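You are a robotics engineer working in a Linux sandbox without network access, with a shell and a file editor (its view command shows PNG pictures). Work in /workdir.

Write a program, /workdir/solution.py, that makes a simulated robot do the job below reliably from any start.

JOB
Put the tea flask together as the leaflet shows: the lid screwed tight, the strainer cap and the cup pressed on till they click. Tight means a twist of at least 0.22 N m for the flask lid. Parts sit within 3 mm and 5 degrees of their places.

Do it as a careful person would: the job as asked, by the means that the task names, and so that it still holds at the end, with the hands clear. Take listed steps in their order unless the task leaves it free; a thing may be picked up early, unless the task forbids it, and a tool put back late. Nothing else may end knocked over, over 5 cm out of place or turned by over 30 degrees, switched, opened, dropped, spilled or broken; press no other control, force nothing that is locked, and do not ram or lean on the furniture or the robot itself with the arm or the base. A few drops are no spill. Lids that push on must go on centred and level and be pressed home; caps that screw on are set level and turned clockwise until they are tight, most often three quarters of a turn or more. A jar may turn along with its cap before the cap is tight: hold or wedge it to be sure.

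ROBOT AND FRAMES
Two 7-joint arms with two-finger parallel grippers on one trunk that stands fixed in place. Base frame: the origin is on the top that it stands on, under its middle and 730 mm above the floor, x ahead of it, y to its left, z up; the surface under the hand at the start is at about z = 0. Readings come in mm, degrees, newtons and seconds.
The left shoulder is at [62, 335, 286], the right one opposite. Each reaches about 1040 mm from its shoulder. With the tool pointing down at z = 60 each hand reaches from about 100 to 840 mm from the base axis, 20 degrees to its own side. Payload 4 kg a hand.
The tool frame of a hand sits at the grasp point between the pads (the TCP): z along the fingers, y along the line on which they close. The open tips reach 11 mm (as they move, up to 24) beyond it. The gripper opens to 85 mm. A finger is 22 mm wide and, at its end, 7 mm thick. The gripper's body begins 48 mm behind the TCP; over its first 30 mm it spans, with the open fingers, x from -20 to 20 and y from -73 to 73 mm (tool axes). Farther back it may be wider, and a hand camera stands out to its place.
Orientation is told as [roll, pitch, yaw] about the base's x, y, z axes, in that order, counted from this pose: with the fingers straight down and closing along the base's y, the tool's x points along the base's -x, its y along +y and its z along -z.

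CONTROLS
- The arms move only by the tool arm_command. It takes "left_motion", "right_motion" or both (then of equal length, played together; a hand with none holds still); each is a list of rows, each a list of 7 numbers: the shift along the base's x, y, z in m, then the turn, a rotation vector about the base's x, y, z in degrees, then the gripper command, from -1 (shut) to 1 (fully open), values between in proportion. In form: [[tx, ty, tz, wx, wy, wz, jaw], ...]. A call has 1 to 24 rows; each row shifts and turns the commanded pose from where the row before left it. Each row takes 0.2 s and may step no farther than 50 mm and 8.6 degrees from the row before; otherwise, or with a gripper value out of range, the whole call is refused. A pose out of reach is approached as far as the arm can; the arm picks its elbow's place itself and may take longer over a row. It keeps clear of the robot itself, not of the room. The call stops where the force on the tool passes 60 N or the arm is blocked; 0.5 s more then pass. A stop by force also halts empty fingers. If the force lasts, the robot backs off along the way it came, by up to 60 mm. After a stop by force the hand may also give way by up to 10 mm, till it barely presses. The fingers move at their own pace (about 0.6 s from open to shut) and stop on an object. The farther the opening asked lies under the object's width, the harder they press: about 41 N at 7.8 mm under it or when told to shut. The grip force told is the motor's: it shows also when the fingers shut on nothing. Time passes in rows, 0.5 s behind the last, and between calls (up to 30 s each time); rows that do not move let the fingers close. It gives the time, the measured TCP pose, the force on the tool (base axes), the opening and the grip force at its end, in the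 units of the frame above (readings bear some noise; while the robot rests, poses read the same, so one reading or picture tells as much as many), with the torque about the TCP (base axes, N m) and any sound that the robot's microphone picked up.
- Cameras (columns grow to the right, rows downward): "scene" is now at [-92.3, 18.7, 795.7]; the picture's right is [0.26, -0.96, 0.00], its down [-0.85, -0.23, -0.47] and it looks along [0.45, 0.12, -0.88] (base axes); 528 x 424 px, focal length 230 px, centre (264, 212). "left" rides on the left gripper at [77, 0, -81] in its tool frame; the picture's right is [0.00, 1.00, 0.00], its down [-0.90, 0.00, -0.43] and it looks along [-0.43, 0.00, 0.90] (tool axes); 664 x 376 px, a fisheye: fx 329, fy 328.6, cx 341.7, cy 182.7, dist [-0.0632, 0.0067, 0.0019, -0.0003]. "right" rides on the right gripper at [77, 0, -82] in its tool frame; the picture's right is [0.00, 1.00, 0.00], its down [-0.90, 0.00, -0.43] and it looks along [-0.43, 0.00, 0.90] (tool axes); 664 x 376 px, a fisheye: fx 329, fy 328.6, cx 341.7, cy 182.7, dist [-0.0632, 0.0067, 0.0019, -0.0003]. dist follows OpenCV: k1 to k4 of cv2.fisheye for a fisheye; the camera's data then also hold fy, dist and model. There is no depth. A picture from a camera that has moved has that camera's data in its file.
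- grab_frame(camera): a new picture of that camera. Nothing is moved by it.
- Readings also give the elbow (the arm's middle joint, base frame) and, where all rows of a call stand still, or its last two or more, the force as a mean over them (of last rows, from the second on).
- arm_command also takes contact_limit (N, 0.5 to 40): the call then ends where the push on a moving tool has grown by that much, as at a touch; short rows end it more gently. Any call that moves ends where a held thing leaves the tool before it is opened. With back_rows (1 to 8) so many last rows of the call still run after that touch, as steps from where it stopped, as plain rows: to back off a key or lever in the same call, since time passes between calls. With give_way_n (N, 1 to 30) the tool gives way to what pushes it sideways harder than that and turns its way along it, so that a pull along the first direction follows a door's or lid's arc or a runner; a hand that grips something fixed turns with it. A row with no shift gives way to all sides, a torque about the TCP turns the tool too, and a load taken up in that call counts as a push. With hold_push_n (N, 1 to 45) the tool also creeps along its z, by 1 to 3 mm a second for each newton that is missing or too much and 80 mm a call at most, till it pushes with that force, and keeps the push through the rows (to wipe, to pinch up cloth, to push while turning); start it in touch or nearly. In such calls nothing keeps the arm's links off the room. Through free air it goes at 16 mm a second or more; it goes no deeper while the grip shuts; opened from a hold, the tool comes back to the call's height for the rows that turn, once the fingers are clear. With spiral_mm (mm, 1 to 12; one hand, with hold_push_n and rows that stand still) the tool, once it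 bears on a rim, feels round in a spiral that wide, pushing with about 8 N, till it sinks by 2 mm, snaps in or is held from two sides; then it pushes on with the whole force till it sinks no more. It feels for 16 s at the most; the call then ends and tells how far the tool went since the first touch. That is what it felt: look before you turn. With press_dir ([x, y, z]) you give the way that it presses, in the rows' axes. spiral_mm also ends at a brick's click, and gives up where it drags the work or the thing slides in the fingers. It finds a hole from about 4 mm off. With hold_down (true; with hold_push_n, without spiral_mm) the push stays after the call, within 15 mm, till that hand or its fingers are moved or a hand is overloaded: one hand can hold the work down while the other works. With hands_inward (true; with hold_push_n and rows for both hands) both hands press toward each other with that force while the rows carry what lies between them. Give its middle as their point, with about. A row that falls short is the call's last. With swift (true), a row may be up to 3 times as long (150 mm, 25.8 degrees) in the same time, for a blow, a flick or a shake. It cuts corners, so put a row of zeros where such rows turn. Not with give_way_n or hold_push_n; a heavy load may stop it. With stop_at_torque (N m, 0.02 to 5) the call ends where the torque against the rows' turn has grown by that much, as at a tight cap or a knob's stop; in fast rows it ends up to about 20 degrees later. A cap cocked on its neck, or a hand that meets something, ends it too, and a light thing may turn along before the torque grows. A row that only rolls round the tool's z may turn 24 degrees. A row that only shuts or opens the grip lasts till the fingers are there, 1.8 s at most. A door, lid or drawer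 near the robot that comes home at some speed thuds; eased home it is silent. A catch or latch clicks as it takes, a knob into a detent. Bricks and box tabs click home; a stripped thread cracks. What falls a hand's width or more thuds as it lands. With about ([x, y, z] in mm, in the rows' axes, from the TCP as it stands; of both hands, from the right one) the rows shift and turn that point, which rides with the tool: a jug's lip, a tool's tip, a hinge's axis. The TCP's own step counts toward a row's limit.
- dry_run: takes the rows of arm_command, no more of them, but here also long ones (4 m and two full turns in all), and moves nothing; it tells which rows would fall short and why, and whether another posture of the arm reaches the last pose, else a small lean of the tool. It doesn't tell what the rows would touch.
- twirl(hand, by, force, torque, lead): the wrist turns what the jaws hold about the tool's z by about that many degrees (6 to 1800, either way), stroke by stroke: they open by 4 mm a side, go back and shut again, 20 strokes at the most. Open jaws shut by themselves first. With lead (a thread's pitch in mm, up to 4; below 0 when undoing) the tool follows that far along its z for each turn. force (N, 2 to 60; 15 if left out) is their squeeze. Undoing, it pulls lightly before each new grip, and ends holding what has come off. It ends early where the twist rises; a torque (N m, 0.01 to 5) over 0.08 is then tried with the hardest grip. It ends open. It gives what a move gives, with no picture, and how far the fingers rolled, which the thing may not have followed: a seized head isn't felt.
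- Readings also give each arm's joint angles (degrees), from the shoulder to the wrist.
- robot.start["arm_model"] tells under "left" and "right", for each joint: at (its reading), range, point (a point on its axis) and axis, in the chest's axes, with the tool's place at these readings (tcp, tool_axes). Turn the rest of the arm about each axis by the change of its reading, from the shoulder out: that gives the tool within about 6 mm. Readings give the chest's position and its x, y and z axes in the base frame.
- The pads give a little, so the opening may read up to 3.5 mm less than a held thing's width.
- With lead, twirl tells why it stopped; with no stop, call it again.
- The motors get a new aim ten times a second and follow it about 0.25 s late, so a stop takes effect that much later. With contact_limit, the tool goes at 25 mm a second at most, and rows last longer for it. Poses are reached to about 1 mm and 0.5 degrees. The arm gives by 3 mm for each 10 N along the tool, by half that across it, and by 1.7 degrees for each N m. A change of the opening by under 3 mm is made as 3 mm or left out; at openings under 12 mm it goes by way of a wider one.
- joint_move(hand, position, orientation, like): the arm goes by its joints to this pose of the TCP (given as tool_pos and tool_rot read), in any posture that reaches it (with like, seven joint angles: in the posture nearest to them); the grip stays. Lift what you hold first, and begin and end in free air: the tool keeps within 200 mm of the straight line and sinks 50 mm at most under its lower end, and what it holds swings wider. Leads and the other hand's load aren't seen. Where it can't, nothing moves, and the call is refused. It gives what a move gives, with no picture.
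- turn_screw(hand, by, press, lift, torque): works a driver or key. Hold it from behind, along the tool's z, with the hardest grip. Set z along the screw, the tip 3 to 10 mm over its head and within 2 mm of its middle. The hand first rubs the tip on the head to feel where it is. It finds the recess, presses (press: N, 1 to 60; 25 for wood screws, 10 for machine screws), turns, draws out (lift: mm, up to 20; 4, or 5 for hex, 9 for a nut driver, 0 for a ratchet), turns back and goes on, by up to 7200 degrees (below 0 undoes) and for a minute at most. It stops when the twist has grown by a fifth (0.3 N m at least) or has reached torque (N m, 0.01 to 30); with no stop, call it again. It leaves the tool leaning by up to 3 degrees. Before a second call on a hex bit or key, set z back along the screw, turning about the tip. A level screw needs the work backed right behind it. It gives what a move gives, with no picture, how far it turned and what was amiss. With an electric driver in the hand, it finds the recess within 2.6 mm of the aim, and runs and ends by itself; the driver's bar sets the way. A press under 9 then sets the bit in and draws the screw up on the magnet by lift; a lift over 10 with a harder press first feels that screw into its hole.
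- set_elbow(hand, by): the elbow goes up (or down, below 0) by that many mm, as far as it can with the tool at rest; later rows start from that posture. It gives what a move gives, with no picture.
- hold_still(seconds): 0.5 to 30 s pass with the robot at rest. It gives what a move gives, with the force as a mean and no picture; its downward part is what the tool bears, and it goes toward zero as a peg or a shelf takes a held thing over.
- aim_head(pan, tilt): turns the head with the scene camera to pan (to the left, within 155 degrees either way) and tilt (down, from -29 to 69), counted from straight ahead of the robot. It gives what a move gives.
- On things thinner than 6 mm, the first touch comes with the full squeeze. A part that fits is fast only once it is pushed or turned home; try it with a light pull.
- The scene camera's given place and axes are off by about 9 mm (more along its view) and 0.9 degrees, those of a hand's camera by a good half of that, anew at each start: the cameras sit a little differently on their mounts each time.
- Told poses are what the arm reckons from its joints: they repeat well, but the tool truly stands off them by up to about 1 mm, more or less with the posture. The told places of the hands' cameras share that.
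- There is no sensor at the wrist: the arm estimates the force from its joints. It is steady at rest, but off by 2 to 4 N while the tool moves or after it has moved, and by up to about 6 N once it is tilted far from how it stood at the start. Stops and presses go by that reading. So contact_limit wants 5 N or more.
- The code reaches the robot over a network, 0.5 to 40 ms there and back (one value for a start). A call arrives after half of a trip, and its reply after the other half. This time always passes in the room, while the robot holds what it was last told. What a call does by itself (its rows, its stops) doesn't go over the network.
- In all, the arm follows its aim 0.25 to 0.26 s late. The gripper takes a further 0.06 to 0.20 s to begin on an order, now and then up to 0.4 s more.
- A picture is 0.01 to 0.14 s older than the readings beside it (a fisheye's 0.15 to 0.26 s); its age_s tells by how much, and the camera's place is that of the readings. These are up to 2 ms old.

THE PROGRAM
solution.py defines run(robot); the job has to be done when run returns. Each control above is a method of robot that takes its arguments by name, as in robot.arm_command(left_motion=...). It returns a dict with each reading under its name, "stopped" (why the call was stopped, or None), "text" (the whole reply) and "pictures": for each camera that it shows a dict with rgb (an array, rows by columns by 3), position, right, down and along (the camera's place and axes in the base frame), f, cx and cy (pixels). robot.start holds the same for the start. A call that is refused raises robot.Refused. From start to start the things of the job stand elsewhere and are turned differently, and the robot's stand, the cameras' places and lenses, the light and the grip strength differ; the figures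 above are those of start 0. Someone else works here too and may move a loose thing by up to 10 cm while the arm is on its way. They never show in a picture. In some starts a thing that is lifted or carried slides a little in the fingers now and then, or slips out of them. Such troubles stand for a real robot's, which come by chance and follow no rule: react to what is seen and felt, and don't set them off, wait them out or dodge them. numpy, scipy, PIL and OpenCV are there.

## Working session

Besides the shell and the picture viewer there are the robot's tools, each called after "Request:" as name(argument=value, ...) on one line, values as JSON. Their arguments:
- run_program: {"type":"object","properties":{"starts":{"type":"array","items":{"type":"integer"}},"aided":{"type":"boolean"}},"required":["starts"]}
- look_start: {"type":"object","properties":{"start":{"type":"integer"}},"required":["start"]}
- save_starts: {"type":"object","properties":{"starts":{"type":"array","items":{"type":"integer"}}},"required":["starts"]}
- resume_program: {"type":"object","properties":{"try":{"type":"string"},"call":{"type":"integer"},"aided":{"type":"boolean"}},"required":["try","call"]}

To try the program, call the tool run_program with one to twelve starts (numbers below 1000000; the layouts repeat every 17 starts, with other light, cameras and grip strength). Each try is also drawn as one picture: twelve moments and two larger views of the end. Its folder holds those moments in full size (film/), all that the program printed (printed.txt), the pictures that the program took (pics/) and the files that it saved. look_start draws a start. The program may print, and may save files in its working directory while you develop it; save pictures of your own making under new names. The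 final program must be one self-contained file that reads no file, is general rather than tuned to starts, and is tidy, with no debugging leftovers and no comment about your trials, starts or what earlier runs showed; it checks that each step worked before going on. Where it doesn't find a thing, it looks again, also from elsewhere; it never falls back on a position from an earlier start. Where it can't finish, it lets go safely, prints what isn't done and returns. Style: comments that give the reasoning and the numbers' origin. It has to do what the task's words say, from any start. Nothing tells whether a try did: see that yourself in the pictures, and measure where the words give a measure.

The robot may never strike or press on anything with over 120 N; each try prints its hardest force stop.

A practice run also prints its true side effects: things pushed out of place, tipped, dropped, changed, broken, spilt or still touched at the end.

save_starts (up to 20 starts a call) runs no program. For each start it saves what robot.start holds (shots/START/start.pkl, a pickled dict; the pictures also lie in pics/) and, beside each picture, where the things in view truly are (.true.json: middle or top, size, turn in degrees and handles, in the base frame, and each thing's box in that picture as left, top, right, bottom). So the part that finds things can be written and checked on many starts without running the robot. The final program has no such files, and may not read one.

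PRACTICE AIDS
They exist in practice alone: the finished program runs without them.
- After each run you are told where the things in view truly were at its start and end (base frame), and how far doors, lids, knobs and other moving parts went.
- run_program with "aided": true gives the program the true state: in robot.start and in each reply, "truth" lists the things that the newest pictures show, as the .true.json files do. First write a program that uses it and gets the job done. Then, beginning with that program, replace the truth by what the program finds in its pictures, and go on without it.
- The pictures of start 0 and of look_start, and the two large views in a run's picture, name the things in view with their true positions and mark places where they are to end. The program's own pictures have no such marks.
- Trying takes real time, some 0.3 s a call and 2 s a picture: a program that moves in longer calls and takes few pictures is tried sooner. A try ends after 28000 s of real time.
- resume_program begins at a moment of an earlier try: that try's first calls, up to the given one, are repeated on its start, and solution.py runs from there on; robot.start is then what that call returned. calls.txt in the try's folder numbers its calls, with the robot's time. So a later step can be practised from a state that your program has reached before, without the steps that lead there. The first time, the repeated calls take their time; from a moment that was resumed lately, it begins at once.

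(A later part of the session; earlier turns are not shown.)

```bash
cd /workdir && cat dev/m5_job.py
```

```text
# ------------------------------------------------------------------------------------------
# The job
# ------------------------------------------------------------------------------------------
# A look round from 400 up takes in a circle of over 300, so these cover all that the hands reach.
LOOKOUTS = np.array([(420.0, -150.0, 0.0), (420.0, 150.0, 0.0), (250.0, 620.0, 0.0), (250.0, -620.0, 0.0)])
WHOLE_TABLE = np.array([400.0, 0.0, 0.0]), 900.0
HIGH_UP, CLOSE_BY = np.array([340.0, 400.0]), np.array([200.0, 240.0, 280.0])    # heights to look from
MOVED = 130.0       # someone may move a thing by up to 100
# Lid and cup go on from 1 off, about what the aim is good to. A part that lands on a rim is
# lifted and tried again round the aim, first to either side in turn.
AIMS = [np.zeros(3), *(1.2 * heading(angle) for angle in (0, 120, 240)),
        *(2.0 * heading(angle) for angle in (60, 180, 300))]
ATTEMPTS = 10       # at each step
LIGHT_STROKES = 2   # the lid is pressed lightly for one turn, within which its thread takes
SWING = 45.0        # leaning so far, the hand's camera still clears the table by 10
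SWINGS = np.linspace(-SWING, SWING, 5)
TIGHT = 0.26        # N m: the 0.22 asked for, and the scatter of a mean of six readings
# How a fallen part is taken: by which hand, in which pose, across which width, and the pose in
# which it is then turned; gap is the least clearance in all that.
Rescue = namedtuple("Rescue", "arm pose width turning gap")


def open_for(part):
    return min(85.0, part.width + 20.0)


def about_middle(part, width, middles, yaws, pitches):
    """Poses that hold a fallen part across that width, the tool's axis through its middle."""
    poses = np.column_stack([column.ravel() for column in np.broadcast_arrays(*middles.T, yaws, pitches)])
    return backed(poses, tip_reach(width) - TOPPLING[part].depth)


def clear_of_mast(foot, part):
    """The shift that takes a part out from under the mast's plate, which overhangs the table."""
    away = (foot - np.clip(foot, PLATE_MIDDLE - PLATE_HALF, PLATE_MIDDLE + PLATE_HALF)) * FLAT
    distance = np.linalg.norm(away) + 1e-6
    return away / distance * max(0.0, part.radius + 14.0 - distance)


class Job:
    def __init__(self, robot):
        self.link = Link(robot)
        self.arms = [Arm(self.link, side) for side in ("left", "right")]
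        self.room = Room(self.arms)
        self.eyes = Eyes(self.link)
        self.edges = dict(EDGES)     # the flask's change as parts go on
        self.first_places = None     # where the parts stood at first
        self.overview = []           # pictures from high over them
        self.flask_seen_by = None    # each arm has its own small error, so each measures for itself
        self.last_place = None       # where the part at hand was last seen or let go
        self.fast = []               # the parts that have clicked or come tight
        self.fitted = []             # those seen at home as well
        self.twists = []             # the lid's, stroke by stroke

    # -- finding things -------------------------------------------------------------------

    def best_pose(self, arm, poses, yaw, **options):
        """The clearest of the poses; among clear ones the most upright and nearest to yaw."""
        gaps = self.room.clearance(arm, poses, **options)
        scores = np.minimum(gaps, AMPLE) - 0.5 * np.abs(poses[:, 4]) - 0.08 * np.abs(poses[:, 3] - yaw)
        if not np.isfinite(scores.max()):
            raise Trouble(f"the {arm.side} hand does not reach {np.round(poses[0, :2])}")
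        return poses[np.argmax(scores)]

    def nearer_arm(self, point):
        return self.arms[0] if point[1] > 0 else self.arms[1]

    def look(self, arm):
        """A picture; with a load also a check of it, as it may have slid or slipped out."""
        view = self.eyes.look(arm)
        if arm.load is not None:
            arm.check_load()
            self.eyes.follow_load(arm, view)
        return view

    def look_round(self, arm, point, heights):
        """Pictures of the point from three sides, which also show how the camera sits."""
        out = (point - arm.shoulder) * FLAT
        farthest = 700.0 - 0.3 * min(heights)       # beyond this the upright tool is out of reach
        point = arm.shoulder + out * min(1.0, farthest / np.linalg.norm(out))
        self.room.make_way(arm, poses_over(arm, point))
        poses = np.vstack([aimed_poses(arm, np.array([*point[:2], height - 120.0]), 120.0, LEANS)
                           for height in heights])
        middle = arm.easy_yaw(point)
        views = []
        for twist in np.array([110.0, 0.0, -110.0]) * (1 if arm.pose[3] > middle else -1):
            self.room.travel(arm, self.best_pose(arm, poses, middle + twist), roughly=True)
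            views.append(self.look(arm))
        return views

    def locate(self, part, views, around, reach, from_above=False):
        """Notes where a part stands upright on the table, if the pictures show it.

        Only pictures from above tell for certain; from the side, parts are seen faintly.
        """
        def convincing(sighting):
            if not (certain if from_above and part is not FLASK else likely)(sighting):
                return False
            if part is LID or (part is CUP and from_above):
                return plain_topped(part, sighting)
            return knob_up(sighting) if part is CAP and from_above else True

        free = partial(self.room.free_for, part, stray=40.0)
        foot = self.eyes.find(self.edges[part], views, around, reach, convincing, free)
        if foot is not None:
            self.room.places[part] = foot * FLAT
        return foot is not None

    def survey(self):
        """Finds all parts: each hand looks round from where it starts, then one from over the parts."""
        def locate_all(around, reach):
            earlier, self.room.places = self.room.places, {}
            for part in (CUP, RING, CAP, STRAINER, LID, FLASK):     # the plainest to see come first
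                self.locate(part, views, around, reach)
            self.room.places = earlier | self.room.places

        views = [self.look(arm) for arm in self.arms]
        for arm in self.arms:
            views += self.look_round(arm, arm.aloft()[:3], HIGH_UP[1:])
        locate_all(*WHOLE_TABLE)
        for lookout in LOOKOUTS:
            if len(self.room.places) < len(EDGES) / 2:
                views += self.look_round(self.nearer_arm(lookout), lookout, HIGH_UP[1:])
                locate_all(*WHOLE_TABLE)
        if not self.room.places:
            raise Trouble("no part is to be seen")
        # What only passed for a part from one side gives itself away once these pictures are added.
        middle = np.median(list(self.room.places.values()), axis=0)
        self.overview = self.look_round(self.nearer_arm(middle), middle, HIGH_UP)
        views += self.overview
        locate_all(middle, 450.0)
        self.first_places = np.array(list(self.room.places.values()))
        self.room.open_table = cKDTree(open_table(self.overview, self.first_places))
        if FLASK not in self.room.places:
            self.seek(FLASK, middle)

    def lookouts(self, around):
        """Places to look from for a lost part: that one, the parts' first ones, then the outskirts."""
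        def by_distance(places):
            return places[np.argsort(np.linalg.norm(places - around, axis=1))]

        chosen, middle = [around], np.median(self.first_places, axis=0)
        for place in by_distance(self.first_places):
            if np.linalg.norm(place - chosen, axis=1).min() > 120.0:
                chosen.append(place)
        cells = np.pad(self.room.open_table.data, [(0, 0), (0, 1)])
        for cell in by_distance(cells[cells[:, 0] > 0.0]):
            # A look covers 300 all round. It is taken from 200 farther in, as a wall may stand there.
            if np.linalg.norm(cell - chosen, axis=1).min() > 290.0:
                chosen.append(cell + (middle - cell) * min(1.0, 200.0 / np.linalg.norm(middle - cell)))
        return chosen

    def seek(self, part, around):
        """Looks for a part that is not where it was, and stands it up if it has fallen over."""
        if part is not FLASK:
            self.room.places.pop(part, None)
            self.last_place = around
        for point in self.lookouts(around):
            arm = next((arm for arm in self.arms if arm.load), self.nearer_arm(point))
            views = self.look_round(arm, point, HIGH_UP)
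            if self.locate(part, views, point, 300.0, from_above=True):
                return
            if part in TOPPLING and self.raise_fallen(part, views, point):
                return
        raise Trouble(f"the {part.name} is nowhere to be seen on the table")

    def inspect(self, arm, part):
        """Measures from close by where a part stands, and what stands round it."""
        for _ in range(4):
            before = self.room.places[part]
            heights = CLOSE_BY + (self.room.flask_top - 100.0) * (part is FLASK)
            views = self.look_round(arm, before, heights)
            if not self.locate(part, views, before, MOVED, from_above=True):
                self.seek(part, before)
            elif np.linalg.norm(self.room.places[part] - before) < 15.0:
                break
        else:
            raise Trouble(f"the {part.name} is not found in one place twice")
        for other, place in list(self.room.places.items()):
            if other not in (part, FLASK) and np.linalg.norm(place - before) < 150.0:
                self.locate(other, views, place, 30.0)
        self.room.note_clutter(self.overview + views, before, 200.0)
        if part is FLASK:
            self.flask_seen_by = arm

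    def still_there(self, arm, part):
        """Whether one picture shows the part where it was measured; by itself it is good to 3 or so."""
        foot = self.eyes.find(self.edges[part], [self.look(arm)], self.room.places[part], 14.0, likely)
        return foot is not None and np.linalg.norm(foot - self.room.places[part]) < 4.0

    # -- taking a part up -----------------------------------------------------------------

    def placings(self, arm, load):
        """The poses that would set this load on the flask, and their clearance."""
        foot = self.room.places[FLASK]
        poses = np.array([load.upright_pose(foot + load.part.seat * UP, arm.easy_yaw(foot) + twist)
                          for twist in TWISTS])
        above = poses.copy()
        above[:, 2] = CRUISE
        return poses, np.minimum(self.room.clearance(arm, poses, but=FLASK),
                                 self.room.clearance(arm, above, but=FLASK))

    def grasp(self, arm, part):
        """The best pose to take the part with this hand, and its score."""
        foot = self.room.places[part]
        poses = aimed_poses(arm, foot + (part.tips + 4.0) * UP, tip_reach(part.width) - 4.0, LEANS)
        poses[:, 2] += 11.0 * np.abs(np.sin(np.radians(poses[:, 4])))   # a leaning tip's low corner
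        gaps = np.min([self.room.clearance(arm, backed(poses, by), open_for(part), but=part)
                       for by in (0.0, 30.0, 60.0)], axis=0)
        lifted = poses.copy()
        lifted[:, 2] = CRUISE
        scores = (np.where(arm.posture(lifted).reachable, np.minimum(gaps, 18.0), -np.inf)
                  - 0.4 * np.abs(poses[:, 4]) - 0.015 * np.abs(poses[:, 3] - arm.easy_yaw(foot))
                  - 0.006 * (np.linalg.norm(foot - arm.shoulder)
                             + np.linalg.norm(self.room.places[FLASK] - arm.shoulder)))
        for lean in LEANS:      # the lean stays as it is all the way to the flask
            chosen = poses[:, 4] == lean
            pose = poses[chosen][0]
            load = Load(part, (foot - pose[:3]) @ tool_axes(pose), UP @ tool_axes(pose))
            scores[chosen] += min(self.placings(arm, load)[1].max(), 18.0)
        return poses[np.argmax(scores)], scores.max() + 1.0 * (arm is self.flask_seen_by)

    def fetch(self, part):
        """Takes the part up; returns the arm that holds it."""
        if part not in self.room.places:
            self.seek(part, self.last_place)
        arm = max(self.arms, key=lambda arm: self.grasp(arm, part)[1])
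        self.room.make_way(arm, poses_over(arm, self.room.places[part], self.room.places[FLASK]))
        if arm is not self.flask_seen_by:
            self.inspect(arm, FLASK)
        self.inspect(arm, part)
        foot, (pose, score) = self.room.places[part], self.grasp(arm, part)
        if not np.isfinite(score):
            raise Trouble(f"the {arm.side} hand does not reach the {part.name}")
        self.room.travel(arm, backed(pose, 55.0))
        if not self.still_there(arm, part):
            raise Trouble(f"the {part.name} is no longer where it was")
        arm.grip(open_for(part))
        arm.move(backed(pose, part.height - part.tips + 8.0))
        if arm.feel(pose, 8.0) or abs(arm.grip(0.0) - part.width) > 2.5:
            raise Trouble(f"the hand missed the {part.name}")
        position, axes = arm.measured()
        drawn = arm.shifted(clear_of_mast(foot, part))
        arm.load = Load(part, (foot - position) @ axes * [1, 0, 1], UP @ axes, drawn)   # the jaws centre it
        self.last_place = self.room.places.pop(part)
        self.look(arm)
        arm.move(raised(arm.pose, 8.0), raised(drawn, 8.0), raised(drawn, 68.0), step=20.0)
        self.look(arm)
        return arm

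    def let_go(self, arm):
        arm.grip(min(85.0, arm.reading("width") + 15.0))
        arm.load, self.last_place = None, arm.pose[:3] * FLAT
        arm.back_off(55.0)
        arm.grip(85.0)

    def put_back(self, arm):
        """Sets the load down where it was taken from; one that is being turned is over its place already."""
        if arm.load.origin is not None:
            self.room.travel(arm, raised(arm.load.origin, 25.0))
        arm.feel(raised(arm.pose, -arm.pose[2]))
        self.let_go(arm)

    # -- standing a fallen part up --------------------------------------------------------

    def raise_fallen(self, part, views, around):
        """Stands the part up if the pictures show it fallen over; tells whether it now stands."""
        free = partial(self.room.free_for, part)
        for guess in find_fallen(part, views, around, 300.0, free)[:3]:
            if guess.proof < 0.75 * TOPPLING[part].proof:     # from high up it shows less well
                break
            arm = self.nearer_arm(guess.middle)
            self.room.note_clutter(self.overview + views, guess.middle, 250.0)
            close = self.look_round(arm, guess.middle, CLOSE_BY)
            for other, place in list(self.room.places.items()):     # one that was moved could pass for it
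                if other is not FLASK and np.linalg.norm((place - guess.middle) * FLAT) < MOVED:
                    self.locate(other, close, place, MOVED, from_above=True)
            if self.locate(part, close, guess.middle * FLAT, 40.0, from_above=True):
< truncated lines 281-359 >
...le, yaws(arm, 90.0), part.height)
                                     for arm in arms)])
        print("  plan", plan.arm.side, plan.pose, plan.width, plan.turning, round(plan.gap, 1))  # DEV
        if plan.gap < -10.0:     # the hand's balls are on the ample side, and a neighbour may be brushed
            raise Trouble(f"the fallen {part.name} lies where no hand can take it")
        return plan

    def grip_fallen(self, plan, part, middle, axis, origin=None):
        if not -3.5 < plan.arm.grip(0.0) - plan.width < 10.0:       # the strainer's flange adds 7
            raise Trouble(f"the hand missed the fallen {part.name}")
        position, axes = plan.arm.measured()
        foot = middle - part.height / 2 * axis
        plan.arm.load = Load(part, (foot - position) @ axes, axis @ axes, origin)

    def set_down(self, plan, middle):
        """Lowers the load by feel till its middle is there, and opens the jaws round it."""
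        arm, part = plan.arm, plan.arm.load.part
        pose = about_middle(part, plan.width, middle, plan.turning[3], arm.pose[4])[0]
        if not arm.feel(raised(pose, -12.0)):
            raise Trouble(f"the {part.name} met no table")
        arm.grip(plan.width + 14.0)
        arm.load, self.last_place = None, middle * FLAT

    def swing(self, plan, part, middle, lean, **pace):
        """Leans the hand so far, about that place of the part's middle."""
        leans = np.linspace(plan.arm.pose[4], lean, 7)
        plan.arm.move(*about_middle(part, plan.width, middle, plan.turning[3], leans), **pace)

    def surround_fallen(self, plan, part, middle, axis):
        """Brings the open jaws round a fallen part at its turning place; returns its axis there."""
        arm, pose, width, turning, _ = plan
        way = between(raised(pose, 220.0), raised(turning, 220.0), 50.0, 45.0)
        swings = about_middle(part, width, turning[:3], turning[3], SWINGS)
        self.room.make_way(arm, np.vstack([pose, way, swings]))
        self.room.travel(arm, backed(pose, 60.0))
        if not self.still_lying(arm, part, middle, axis):
            raise Trouble(f"the fallen {part.name} is no longer where it was")
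        arm.grip(width + 14.0)
        arm.move(backed(pose, 45.0))
        if arm.feel(pose, 8.0):
            raise Trouble(f"the hand missed the fallen {part.name}")
        if not np.allclose(turning[:4], [*middle, pose[3]]):
            self.grip_fallen(plan, part, middle, axis, origin=pose)
            over = about_middle(part, width, turning[:3] + 40.0 * UP, turning[3], pose[4])[0]
            self.room.go(arm, over, lowest=0.0)
            self.set_down(plan, turning[:3])
        return Rotation.from_rotvec((turning[3] - pose[3]) * UP, degrees=True).apply(axis)

    def withdraw(self, plan, part, middle):
        self.swing(plan, part, middle, 0.0)
        plan.arm.back_off(70.0)
        plan.arm.grip(85.0)

    def stand_up(self, part, middle, axis):
        """Turns a fallen part upright: from its head on to its side, and from there on to its foot.

        Each time the open jaws swing to one side round the resting part, take it and swing with
        it to the other. That leaves the cap 42 degrees short, from where it tips on by itself.
        """
        plan = self.plan_rescue(part, middle, axis)
        middle, axis = plan.turning[:3], self.surround_fallen(plan, part, middle, axis)
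        if plan.width != part.waist:        # taken by its ends it could only be carried clear
            self.withdraw(plan, part, middle)
            plan = self.plan_rescue(part, middle, axis)
            if plan.width != part.waist:
                raise Trouble(f"the fallen {part.name} is still hemmed in")
            middle, axis = plan.turning[:3], self.surround_fallen(plan, part, middle, axis)
        place, yaw, lying = middle * FLAT, plan.turning[3], TOPPLING[part].tilt
        sense = 1.0 if axis @ heading(yaw) > 0.0 else -1.0
        tilts = [180.0] * int(on_head(axis)) + [lying, max(0.0, lying - 2 * SWING)]
        for before, after in zip(tilts, tilts[1:]):
            lean = sense * min(SWING, (before - after) / 2)
            self.swing(plan, part, middle, lean)
            self.grip_fallen(plan, part, middle, tilted(sense * before, yaw))
            # So high up, the part's corners clear the table all through the turn.
            high = place + (np.hypot(part.radius, part.height / 2) + 12.0) * UP
            self.swing(plan, part, high, -lean, step=20.0, turn=5.0)
            middle = place + resting_height(part, after) * UP
            self.set_down(plan, middle)
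        self.withdraw(plan, part, middle)
        self.room.places[part] = place

    # -- putting it on the flask ----------------------------------------------------------

    def over_flask(self, arm, choose_pose):
        """Goes to cruising height over a pose at the flask, and makes sure that the flask is still there."""
        for _ in range(3):
            self.room.make_way(arm, poses_over(arm, self.room.places[FLASK]))
            pose = choose_pose()
            self.room.travel(arm, np.array([*pose[:2], CRUISE, *pose[3:]]))
            if self.still_there(arm, FLASK):
                return pose
            self.inspect(arm, FLASK)
        raise Trouble("the flask is not found in one place twice")

    def press_home(self, arm, part):
        """Pushes harder step by step till the part clicks; tells whether it did."""
        for force in (18.0, 26.0, 33.0, 39.0, 45.0):        # push fits take 45 at the most
            arm.push(force)
            print("  push", force, arm.reading("ft_force"), self.link.sounds)  # DEV
            if self.link.clicked():
                self.fast.append(part)
                break
        arm.push(2.0)       # opened under load, the hand would spring forward
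        return part in self.fast

    def set_on(self, arm):
        """Lowers the load on to the flask by feel, and lets go once it is down."""
        def placing():
            poses, gaps = self.placings(arm, arm.load)
            twists = np.abs(poses[:, 3] - arm.easy_yaw(self.room.places[FLASK]))
            return poses[np.argmax(np.minimum(gaps, AMPLE) - 0.02 * twists)]

        part, yaw = arm.load.part, self.over_flask(arm, placing)[3]
        for offset in AIMS:
            aim = self.room.places[FLASK] + offset
            arm.move(arm.load.upright_pose(aim + (part.entry + 14.0) * UP, yaw), step=25.0)
            self.look(arm)
            arm.move(arm.load.upright_pose(aim + (part.entry + 5.0) * UP, yaw))
            touched = arm.feel(arm.load.upright_pose(aim + (part.seat - 10.0) * UP, yaw))
            self.look(arm)
            position, axes = arm.measured()
            height = (position + axes @ arm.load.foot)[2]
            print("  down", offset, touched, round(height, 1), self.link.sounds)  # DEV
            if not touched:
                raise Trouble(f"the {part.name} met no flask")
            # The cap is pressed as it is held, since the fingertips then bear on its disc.
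            if height < part.on and (part is not CAP or self.press_home(arm, part)):
                self.let_go(arm)
                self.edges[FLASK], self.twists = flask_edges(part, part.seat), []
                self.room.flask_top = max(self.room.flask_top, height + part.height)
                return
            arm.back_off(max(part.entry + 8.0 - height, 10.0))
        self.flask_seen_by = None       # the next attempt measures and grips anew
        raise Trouble(f"the {part.name} does not go on")

    def press_on_top(self, arm, part):
        """Presses a part home with the shut fingertips; in the jaws the cup would only slide."""
        def pressing():
            poses = aimed_poses(arm, self.room.places[FLASK] + top * UP, tip_reach(0.0), LEANS[:3])
            return self.best_pose(arm, poses, arm.pose[3], opening=0.0, but=FLASK)

        top = part.home + part.height
        pose = self.over_flask(arm, pressing)
        arm.grip(0.0)
        arm.move(backed(pose, self.room.flask_top - top + 5.0), step=25.0)
        clicked = arm.feel(backed(pose, -5.0)) and self.press_home(arm, part)
        arm.back_off(55.0)
        arm.grip(85.0)
        if not clicked:
            raise Trouble(f"the {part.name} does not click")

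    def tight_strokes(self):
        """In how many strokes the twist stood TIGHT over that of the first two under the full press."""
        pressed = np.array(self.twists[LIGHT_STROKES:])
        if len(pressed) < 2:
            return 0
        running = pressed[:2].mean() if pressed[1] < pressed[0] + TIGHT else pressed[0]
        return int(np.sum(pressed > running + TIGHT))

    def tighten(self, arm):
        """Screws the lid down in half turns till the flask itself turns on the table.

        Pressed down with 42 N the flask slips only at about 0.4 N m, which is then the lid's
        twist. The twist reading is off by as much with the posture, so it is compared with that
        of the strokes in which the lid still ran free.
        """
        def stroke_start(arm):
            foot = self.room.places[FLASK]
            return np.array([*foot[:2], LID.seat + LID.height - 27.0, arm.easy_yaw(foot) + 90.0, 0.0])

        def room_to_turn(arm):
            sweep = stroke_start(arm) - np.outer(np.arange(0.0, 181.0, 10.0), [0, 0, 0, 1, 0])
            return min(AMPLE, self.room.clearance(arm, sweep, 66.0, but=FLASK).min())

        arm = max([arm, self.room.other(arm)], key=room_to_turn)
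        pose = self.over_flask(arm, lambda: stroke_start(arm))
        arm.grip(70.0)
        arm.move(backed(pose, 50.0))
        if arm.feel(pose, 8.0):
            raise Trouble("the hand missed the lid on the flask")
        while self.tight_strokes() < 2 and len(self.twists) < 12:       # the thread takes five
            if abs(arm.grip(0.0) - LID.width) > 2.5:
                raise Trouble("the hand missed the lid on the flask")
            light = len(self.twists) < LIGHT_STROKES
            force, readings = 12.0 if light else 42.0, []
            arm.push(force)
            arm.push(force, -150.0)
            for _ in range(6):
                arm.push(force, -4.0)
                readings.append(arm.reading("moment")[2])
            self.twists.append(np.mean(readings))
            print("  stroke", len(self.twists) - 1, np.round(arm.measured()[0], 1), round(self.twists[-1], 2), self.link.sounds)  # DEV
            arm.push(2.0)       # opened under load, the hand would spring forward
            arm.grip(66.0)
            arm.back_off(10.0 if light else 20.0)
            # The flask walks a little as it turns, and the lid sinks by its 4 mm pitch.
            self.room.places[FLASK][:2] = pose[:2] = arm.pose[:2]
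            pose[2] = max(pose[2] - 1.9, LID.home + LID.height - 27.0)
            if self.tight_strokes() < 2:
                arm.move(backed(pose, 6.0), pose, step=20.0, turn=20.0)
        arm.move(backed(arm.pose, 70.0), step=20.0)
        arm.grip(85.0)
        if not self.tight_strokes():
            raise Trouble("the lid does not come tight")
        self.fast.append(LID)
        return arm

    def seen_on_flask(self, arm, part):
        """By how much the part is seen to stand over its home, or None; measures the flask anew."""
        top = max(FLASK.height, part.home + part.height)
        views = self.look_round(arm, self.room.places[FLASK], CLOSE_BY + top - 120.0)
        around = self.room.places[FLASK] + part.home * UP
        foot = self.eyes.find(FITTED_EDGES[part], views, around, MOVED, certain, firmness=ALOFT)
        print("  seen", part.name, foot is not None and np.round(foot - around, 1))  # DEV
        if foot is None or abs(foot[2] - part.home) > 20.0:
            under = self.fitted[-1] if self.fitted else None
            self.edges[FLASK] = flask_edges(under, under.home) if under else EDGES[FLASK]
            return None
        self.edges[FLASK], self.room.flask_top = flask_edges(part, foot[2]), max(top, foot[2] + part.height)
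        self.room.places[FLASK] = foot * FLAT
        self.flask_seen_by = arm if self.locate(FLASK, views, self.room.places[FLASK], 14.0) else None
        return foot[2] - part.home

    def fit(self, part):
        """One part from the table to its home, going on from where an earlier attempt got to."""
        arm = self.flask_seen_by or self.nearer_arm(self.room.places[FLASK])
        # A part that is not known to be on the table may have been left or dropped on the flask.
        if part in self.room.places or (part not in self.fast and self.seen_on_flask(arm, part) is None):
            arm = self.fetch(part)
            self.set_on(arm)
        if part in (CAP, CUP) and part not in self.fast:
            self.press_on_top(arm, part)
        if part is LID and part not in self.fast:
            arm = self.tighten(arm)
        proud = self.seen_on_flask(arm, part)
        # Ring and strainer may hang a little, as cap and lid will push them home.
        if proud is None or proud > (18.0 if part in (RING, STRAINER) else 3.0):
            raise Trouble(f"the {part.name} is not seen at its place on the flask")
        self.fitted.append(part)

    # -- the whole job --------------------------------------------------------------------

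    def clear_hands(self):
        """Leaves both hands empty, open and over all that stands on the table."""
        for arm in self.arms:
            if arm.load is not None:
                self.put_back(arm)
            elif arm.opening < arm.reading("width") - 2.0:      # shut on something it did not mean to take
                arm.grip(min(85.0, arm.reading("width") + 14.0))
            if arm.pose[2] < 200.0:
                arm.back_off(70.0)
            if arm.opening < 84.0:
                arm.grip(85.0)

    def persist(self, step):
        """Does a step; after a trouble it begins again with free hands."""
        for attempts_left in reversed(range(ATTEMPTS)):
            try:
                self.clear_hands()
                return step()
            except Trouble as trouble:
                if not attempts_left:
                    raise
                if isinstance(trouble, Slipped):
                    self.last_place = trouble.place
                print(f"Trying again: {trouble}.")

    def assemble(self):
        self.persist(self.survey)
        for part in ORDER:
            self.link.sounds.clear()
            self.last_place = self.room.places[FLASK]
            self.persist(partial(self.fit, part))


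def run(robot):
    job = Job(robot)
    try:
        job.assemble()
        print("The flask is put together.")
    except Trouble as trouble:
        left = ", ".join(part.name for part in ORDER if part not in job.fitted)
        print(f"Not done: {trouble}. Still to be fitted: {left}.")
        try:
            job.clear_hands()
        except Trouble as further:
            print(f"The hands are not clear: {further}.")
```

```bash
cd /workdir && sed -n 262,365p dev/m5_job.py; cat dev/m3b_fallen.py
```

```text
            self.room.travel(arm, raised(arm.load.origin, 25.0))
        arm.feel(raised(arm.pose, -arm.pose[2]))
        self.let_go(arm)

    # -- standing a fallen part up --------------------------------------------------------

    def raise_fallen(self, part, views, around):
        """Stands the part up if the pictures show it fallen over; tells whether it now stands."""
        free = partial(self.room.free_for, part)
        for guess in find_fallen(part, views, around, 300.0, free)[:3]:
            if guess.proof < 0.75 * TOPPLING[part].proof:     # from high up it shows less well
                break
            arm = self.nearer_arm(guess.middle)
            self.room.note_clutter(self.overview + views, guess.middle, 250.0)
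            close = self.look_round(arm, guess.middle, CLOSE_BY)
            for other, place in list(self.room.places.items()):     # one that was moved could pass for it
                if other is not FLASK and np.linalg.norm((place - guess.middle) * FLAT) < MOVED:
                    self.locate(other, close, place, MOVED, from_above=True)
            if self.locate(part, close, guess.middle * FLAT, 40.0, from_above=True):
                return True
            for middle, axis, proof in find_fallen(part, close, guess.middle, 60.0, free)[:1]:
                if proof > TOPPLING[part].proof:
                    self.last_place = middle * FLAT
                    self.room.note_clutter(self.overview + views + close, middle, 500.0)
                    if part in (LID, CUP) and not on_head(axis):    # in outline their ends are alike
                        axis = max((axis, -axis), key=partial(self.look_at_end, arm, part, middle))
                    self.stand_up(part, middle, axis)
                    return True
        return False

    def look_at_end(self, arm, part, middle, way):
        """How light that end of a lying part is, seen with the camera some 150 beyond it."""
        poses = np.vstack([aimed_poses(arm, (middle + 70.0 * way) * FLAT + (height - 120.0) * UP, 120.0, LEANS)
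                           for height in CLOSE_BY[:2]])
        easy, outward = arm.easy_yaw(middle), np.degrees(np.arctan2(-way[1], -way[0]))
        self.room.travel(arm, self.best_pose(arm, poses, easy + wrap(outward - easy)), roughly=True)
        shade = end_shade(part, self.look(arm), middle, way)
        print("  end", way, round(shade, 2))  # DEV
        return shade

    def still_lying(self, arm, part, middle, axis):
        """Whether one picture shows the fallen part where it was measured, as it may have rolled on."""
        near = level_grid(middle, 14.0, 1.0, middle[2]).reshape(-1, 3)
        proofs = fallen_proofs(part, [self.look(arm)], near, [axis], 0.6)[0]
        there = proofs[np.linalg.norm(near - middle, axis=1) < 4.5].max()
        print("  still lying", round(there, 2), round(proofs.max(), 2), near[proofs.argmax()] - middle)  # DEV
        return there > max(0.25, 0.8 * proofs.max())

    def approach_gaps(self, arm, poses, width):
        return np.min([self.room.clearance(arm, backed(poses, by), width + 14.0) for by in (0, 30, 60)], axis=0)

    def swing_gaps(self, arm, part, poses):
        """The clearance of a hand that swings to both sides about a part's middle at these poses."""
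        swung = (about_middle(part, part.waist, poses[:, :3], poses[:, 3], pitch) for pitch in SWINGS)
        return np.min([self.room.clearance(arm, each, part.waist + 14.0) for each in swung], axis=0)

    def turn_in_place(self, arm, part, middle, yaws):
        """The plan to turn a part where it lies."""
        turnings = np.array([[*middle, yaw, 0.0] for yaw in yaws])
        poses = about_middle(part, part.waist, middle, yaws, 0.0)
        gaps = np.minimum(self.swing_gaps(arm, part, turnings), self.approach_gaps(arm, poses, part.waist))
        best = np.argmax(np.minimum(gaps, AMPLE) - 0.03 * np.abs(yaws - arm.easy_yaw(middle)))
        # As it turns, the part's own corners sweep out to 39 from its middle.
        gap = min(gaps[best], self.room.bare(middle[None])[0] - 39.0, AMPLE)
        return Rescue(arm, poses[best], part.waist, turnings[best], gap)

    def turn_elsewhere(self, arm, part, middle, yaws, width):
        """The plan to take a part across that width to a free place near by, and to turn it there."""
        poses = about_middle(part, width, middle, *np.meshgrid(yaws, (*LEANS, -35.0, 35.0, -SWING, SWING)))
        gaps, twists = self.approach_gaps(arm, poses, width), np.abs(poses[:, 3] - arm.easy_yaw(middle))
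        grasp = np.argmax(np.minimum(gaps, 18.0) - 0.2 * np.abs(poses[:, 4]) - 0.015 * twists)
        places = level_grid(middle, 400.0, 25.0, middle[2]).reshape(-1, 3)
        bare = np.where(self.room.free_for(part, places, stray=4.3), self.room.bare(places), 0.0)
        places = sorted(places[bare >= min(55.0, bare.max())], key=lambda place: np.linalg.norm(place - middle))
        turnings = np.array([[*place, arm.easy_yaw(place) + twist, 0.0]
                             for twist in TWISTS[::2] for place in places[:150]])
        room = self.swing_gaps(arm, part, turnings)
        best = np.argmax(np.minimum(room, AMPLE) - 0.03 * np.linalg.norm(turnings[:, :3] - middle, axis=1)
                         - 0.02 * np.abs(turnings[:, 3] - poses[grasp, 3]))
        return Rescue(arm, poses[grasp], width, turnings[best], min(gaps[grasp], room[best], 15.0))

    def plan_rescue(self, part, middle, axis):
        """The simplest plan that is clear enough, else the clearest."""
        def yaws(arm, crosswise=0.0):
            if on_head(axis):
                return arm.easy_yaw(middle) + TWISTS
            return np.degrees(np.arctan2(axis[1], axis[0])) + crosswise + np.arange(-540.0, 541.0, 180.0)

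        def clearest(plans):
            return max(plans, key=lambda plan: plan.gap)

        arms = sorted(self.arms, key=lambda arm: np.linalg.norm(middle - arm.shoulder))
        plan = clearest(self.turn_in_place(arm, part, middle, yaws(arm)) for arm in arms)
        if plan.gap < 10.0:
            plan = clearest(self.turn_elsewhere(arm, part, middle, yaws(arm), part.waist) for arm in arms)
        # One that has rolled against something may still be taken by its ends.
        if plan.gap < 3.0 and part is not CAP and not on_head(axis):
            plan = clearest([plan, *(self.turn_elsewhere(arm, part, middle, yaws(arm, 90.0), part.height)
                                     for arm in arms)])
        print("  plan", plan.arm.side, plan.pose, plan.width, plan.turning, round(plan.gap, 1))  # DEV
        if plan.gap < -10.0:     # the hand's balls are on the ample side, and a neighbour may be brushed
            raise Trouble(f"the fallen {part.name} lies where no hand can take it")
        return plan



# ------------------------------------------------------------------------------------------
# Seeing a part that has fallen over
# ------------------------------------------------------------------------------------------
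# All parts but the ring can come to lie on their side or to stand on their head.
#   shape: its cylinders (radius, from, to) along the axis, from its middle (the cap's: its disc)
#   tilt:  its axis from the vertical as it lies: the strainer on flange and bottom, the cap on
#          rim and knob
#   depth: how far the fingertips may reach past the middle and clear the table at any lean
#   proof: the least that it gives from close by; shadows and neighbours reach two thirds of that
Toppling = namedtuple("Toppling", "shape tilt depth look proof")
TOPPLING = {
    STRAINER: Toppling([(17.6, -32.5, 22.5), (21.0, 22.5, 32.5)], 86.5, 11.0, METAL, 0.26),
    CAP: Toppling([(13.5, -5.8, -1.9), (19.3, -1.9, 1.9), (8.0, 1.9, 15.2)], 132.0, 6.0, DARK, 0.55),
    LID: Toppling([(25.5, -26.5, 26.5)], 90.0, 11.0, METAL, 0.42),
    CUP: Toppling([(29.0, -20.0, 20.0)], 90.0, 11.0, TEAL, 0.42),
}
Fallen = namedtuple("Fallen", "middle axis proof")      # the axis runs from the part's foot to its top


def tilted(tilt, towards):
    """The unit vector that leans so far from the vertical towards that heading."""
    cos, sin, _ = heading(tilt)
    return cos * UP + sin * heading(towards)


def on_head(axis):
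    return axis[2] < -0.9


def resting_height(part, tilt):
    """The height of a part's middle when it touches the table at that tilt."""
    cos, sin, _ = heading(abs(tilt))
    return max(radius * sin - end * cos for radius, *ends in TOPPLING[part].shape for end in ends)


def silhouette(part, middles, axis, eye):
    """For each of these places of a part's middle: points round its cylinders as the eye sees
    them, the tangents there, and which of the points no other cylinder covers."""
    ahead, distance = (eye - middles) @ axis, np.linalg.norm(eye - middles, axis=1)
    towards = eye - middles - ahead[:, None] * axis
    towards /= np.linalg.norm(towards, axis=1, keepdims=True)
    aside, shape, found, owners = np.cross(axis, towards), TOPPLING[part].shape, [], []
    for number, (radius, low, high) in enumerate(shape):
        count = round((high - low) / 11.0) + 1
        for along, side in product(np.linspace(low, high, 2 * count + 1)[1::2], (-1, 1)):
            found.append((along * axis + side * radius * aside, 0 * aside + axis))
        for along, outward in ((low, -1), (high, 1)):
            # An end turned to the eye shows its far arc against the table, else its near one.
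            bulge = np.where(outward * (ahead[:, None] - along) > 0, -towards, towards)
            for cos, sin, _ in map(heading, np.linspace(-64.0, 64.0, 5)):
                out = cos * bulge + sin * aside
                found.append((along * axis + radius * out, cos * aside - sin * bulge))
        owners += [number] * (len(found) - len(owners))
    offsets, tangents = np.transpose(found, (1, 2, 0, 3))
    # Seen from afar, a cylinder covers a band with a half ellipse at each end.
    cos = (ahead / distance)[:, None]
    sin = np.sqrt(1.0 - cos * cos)
    across = np.einsum("mpk,mk->mp", offsets, aside)
    upward = np.einsum("mpk,mk->mp", offsets, sin * axis - cos * towards)
    shown = np.ones(across.shape, bool)
    for number, (radius, low, high) in enumerate(shape):
        extent = (high - low) / 2 * sin + np.abs(cos) * np.sqrt(np.maximum(radius ** 2 - across ** 2, 0.0))
        covered = (np.abs(across) < radius) & (np.abs(upward - (high + low) / 2 * sin) < extent)
        shown &= ~covered | np.equal(owners, number)
    return middles[:, None] + offsets, tangents, shown


def edge_field(view, look, blur):
    """Each pixel's edge as a vector at twice its angle, so that its sign drops out; at most 1 long."""
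    signal = cv2.GaussianBlur(view.channels @ np.float32(look.mix), (0, 0), 0.8) / look.faint
    down, right = np.gradient(signal)
    field = np.dstack([down * down - right * right, -2 * right * down])
    return cv2.GaussianBlur(field / (right * right + down * down + 1.0)[..., None], (0, 0), blur)


def fallen_proofs(part, views, middles, axes, blur):
    """How well the silhouette shows, up to 1, for each axis and each place of the middle."""
    total, chances = np.zeros((2, len(axes), len(middles)))
    for view in views:
        field = edge_field(view, TOPPLING[part].look, blur)
        for number, axis in enumerate(axes):
            points, tangents, shown = silhouette(part, middles, axis, view.eye)
            pixels = view.project(points)
            right, down = np.moveaxis(view.project(points + tangents) - pixels, -1, 0)
            edges, free = view.sample(pixels, field)
            match = (edges[..., 0] * (right * right - down * down) + edges[..., 1] * 2 * right * down)
            total[number] += np.average(free * match / (right * right + down * down + 1e-9), 1, shown)
            chances[number] += np.average(free, 1, shown)
    return total / np.maximum(chances, 0.6 * len(views))


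def find_fallen(part, views, around, reach, free):
    """The likeliest ways in which a part lies on its side or stands on its head at a free place."""
    found, round_about = [], np.add.outer([0.0, 180.0], np.arange(-12.0, 13.0, 3.0)).ravel()
    for tilt, headings, turns in ((TOPPLING[part].tilt, range(0, 360, 15), round_about), (180.0, [0], [0])):
        middles = level_grid(around, reach, 5.0, resting_height(part, tilt)).reshape(-1, 3)
        middles = middles[free(middles)]
        if not len(middles):
            break
        proofs = fallen_proofs(part, views, middles, [tilted(tilt, towards) for towards in headings], 2.0)
        for _ in range(3):
            number, best = np.unravel_index(proofs.argmax(), proofs.shape)
            proofs[:, np.linalg.norm(middles - middles[best], axis=1) < 25.0] = -1.0
            axes = [tilted(tilt, headings[number] + turn) for turn in turns]
            near = level_grid(middles[best], 10.0, 1.0, middles[best, 2]).reshape(-1, 3)
            fine = fallen_proofs(part, views, near, axes, 0.6)
            number, nearest = np.unravel_index(fine.argmax(), fine.shape)
            found.append(Fallen(near[nearest], axes[number], fine.max()))
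    return sorted(found, key=lambda fallen: -fallen.proof)


def end_shade(part, view, middle, way):
    """How light that end of a lying lid or cup is against the table; the open one is darker by about 1."""
    aside = np.cross(way, UP)
    disc = [way * part.height / 2 + part.radius * (across * aside + up * UP)
            for across in np.linspace(-0.6, 0.6, 9) for up in (0.0, 0.2, 0.4, 0.6)]
    table = [way * (part.height / 2 + 45.0) + across * aside for across in np.linspace(-40, 40, 36)]
    light = view.sample(view.project(middle + np.array([disc, table])))[0][..., 0]
    return np.subtract(*np.median(light, axis=1))
```

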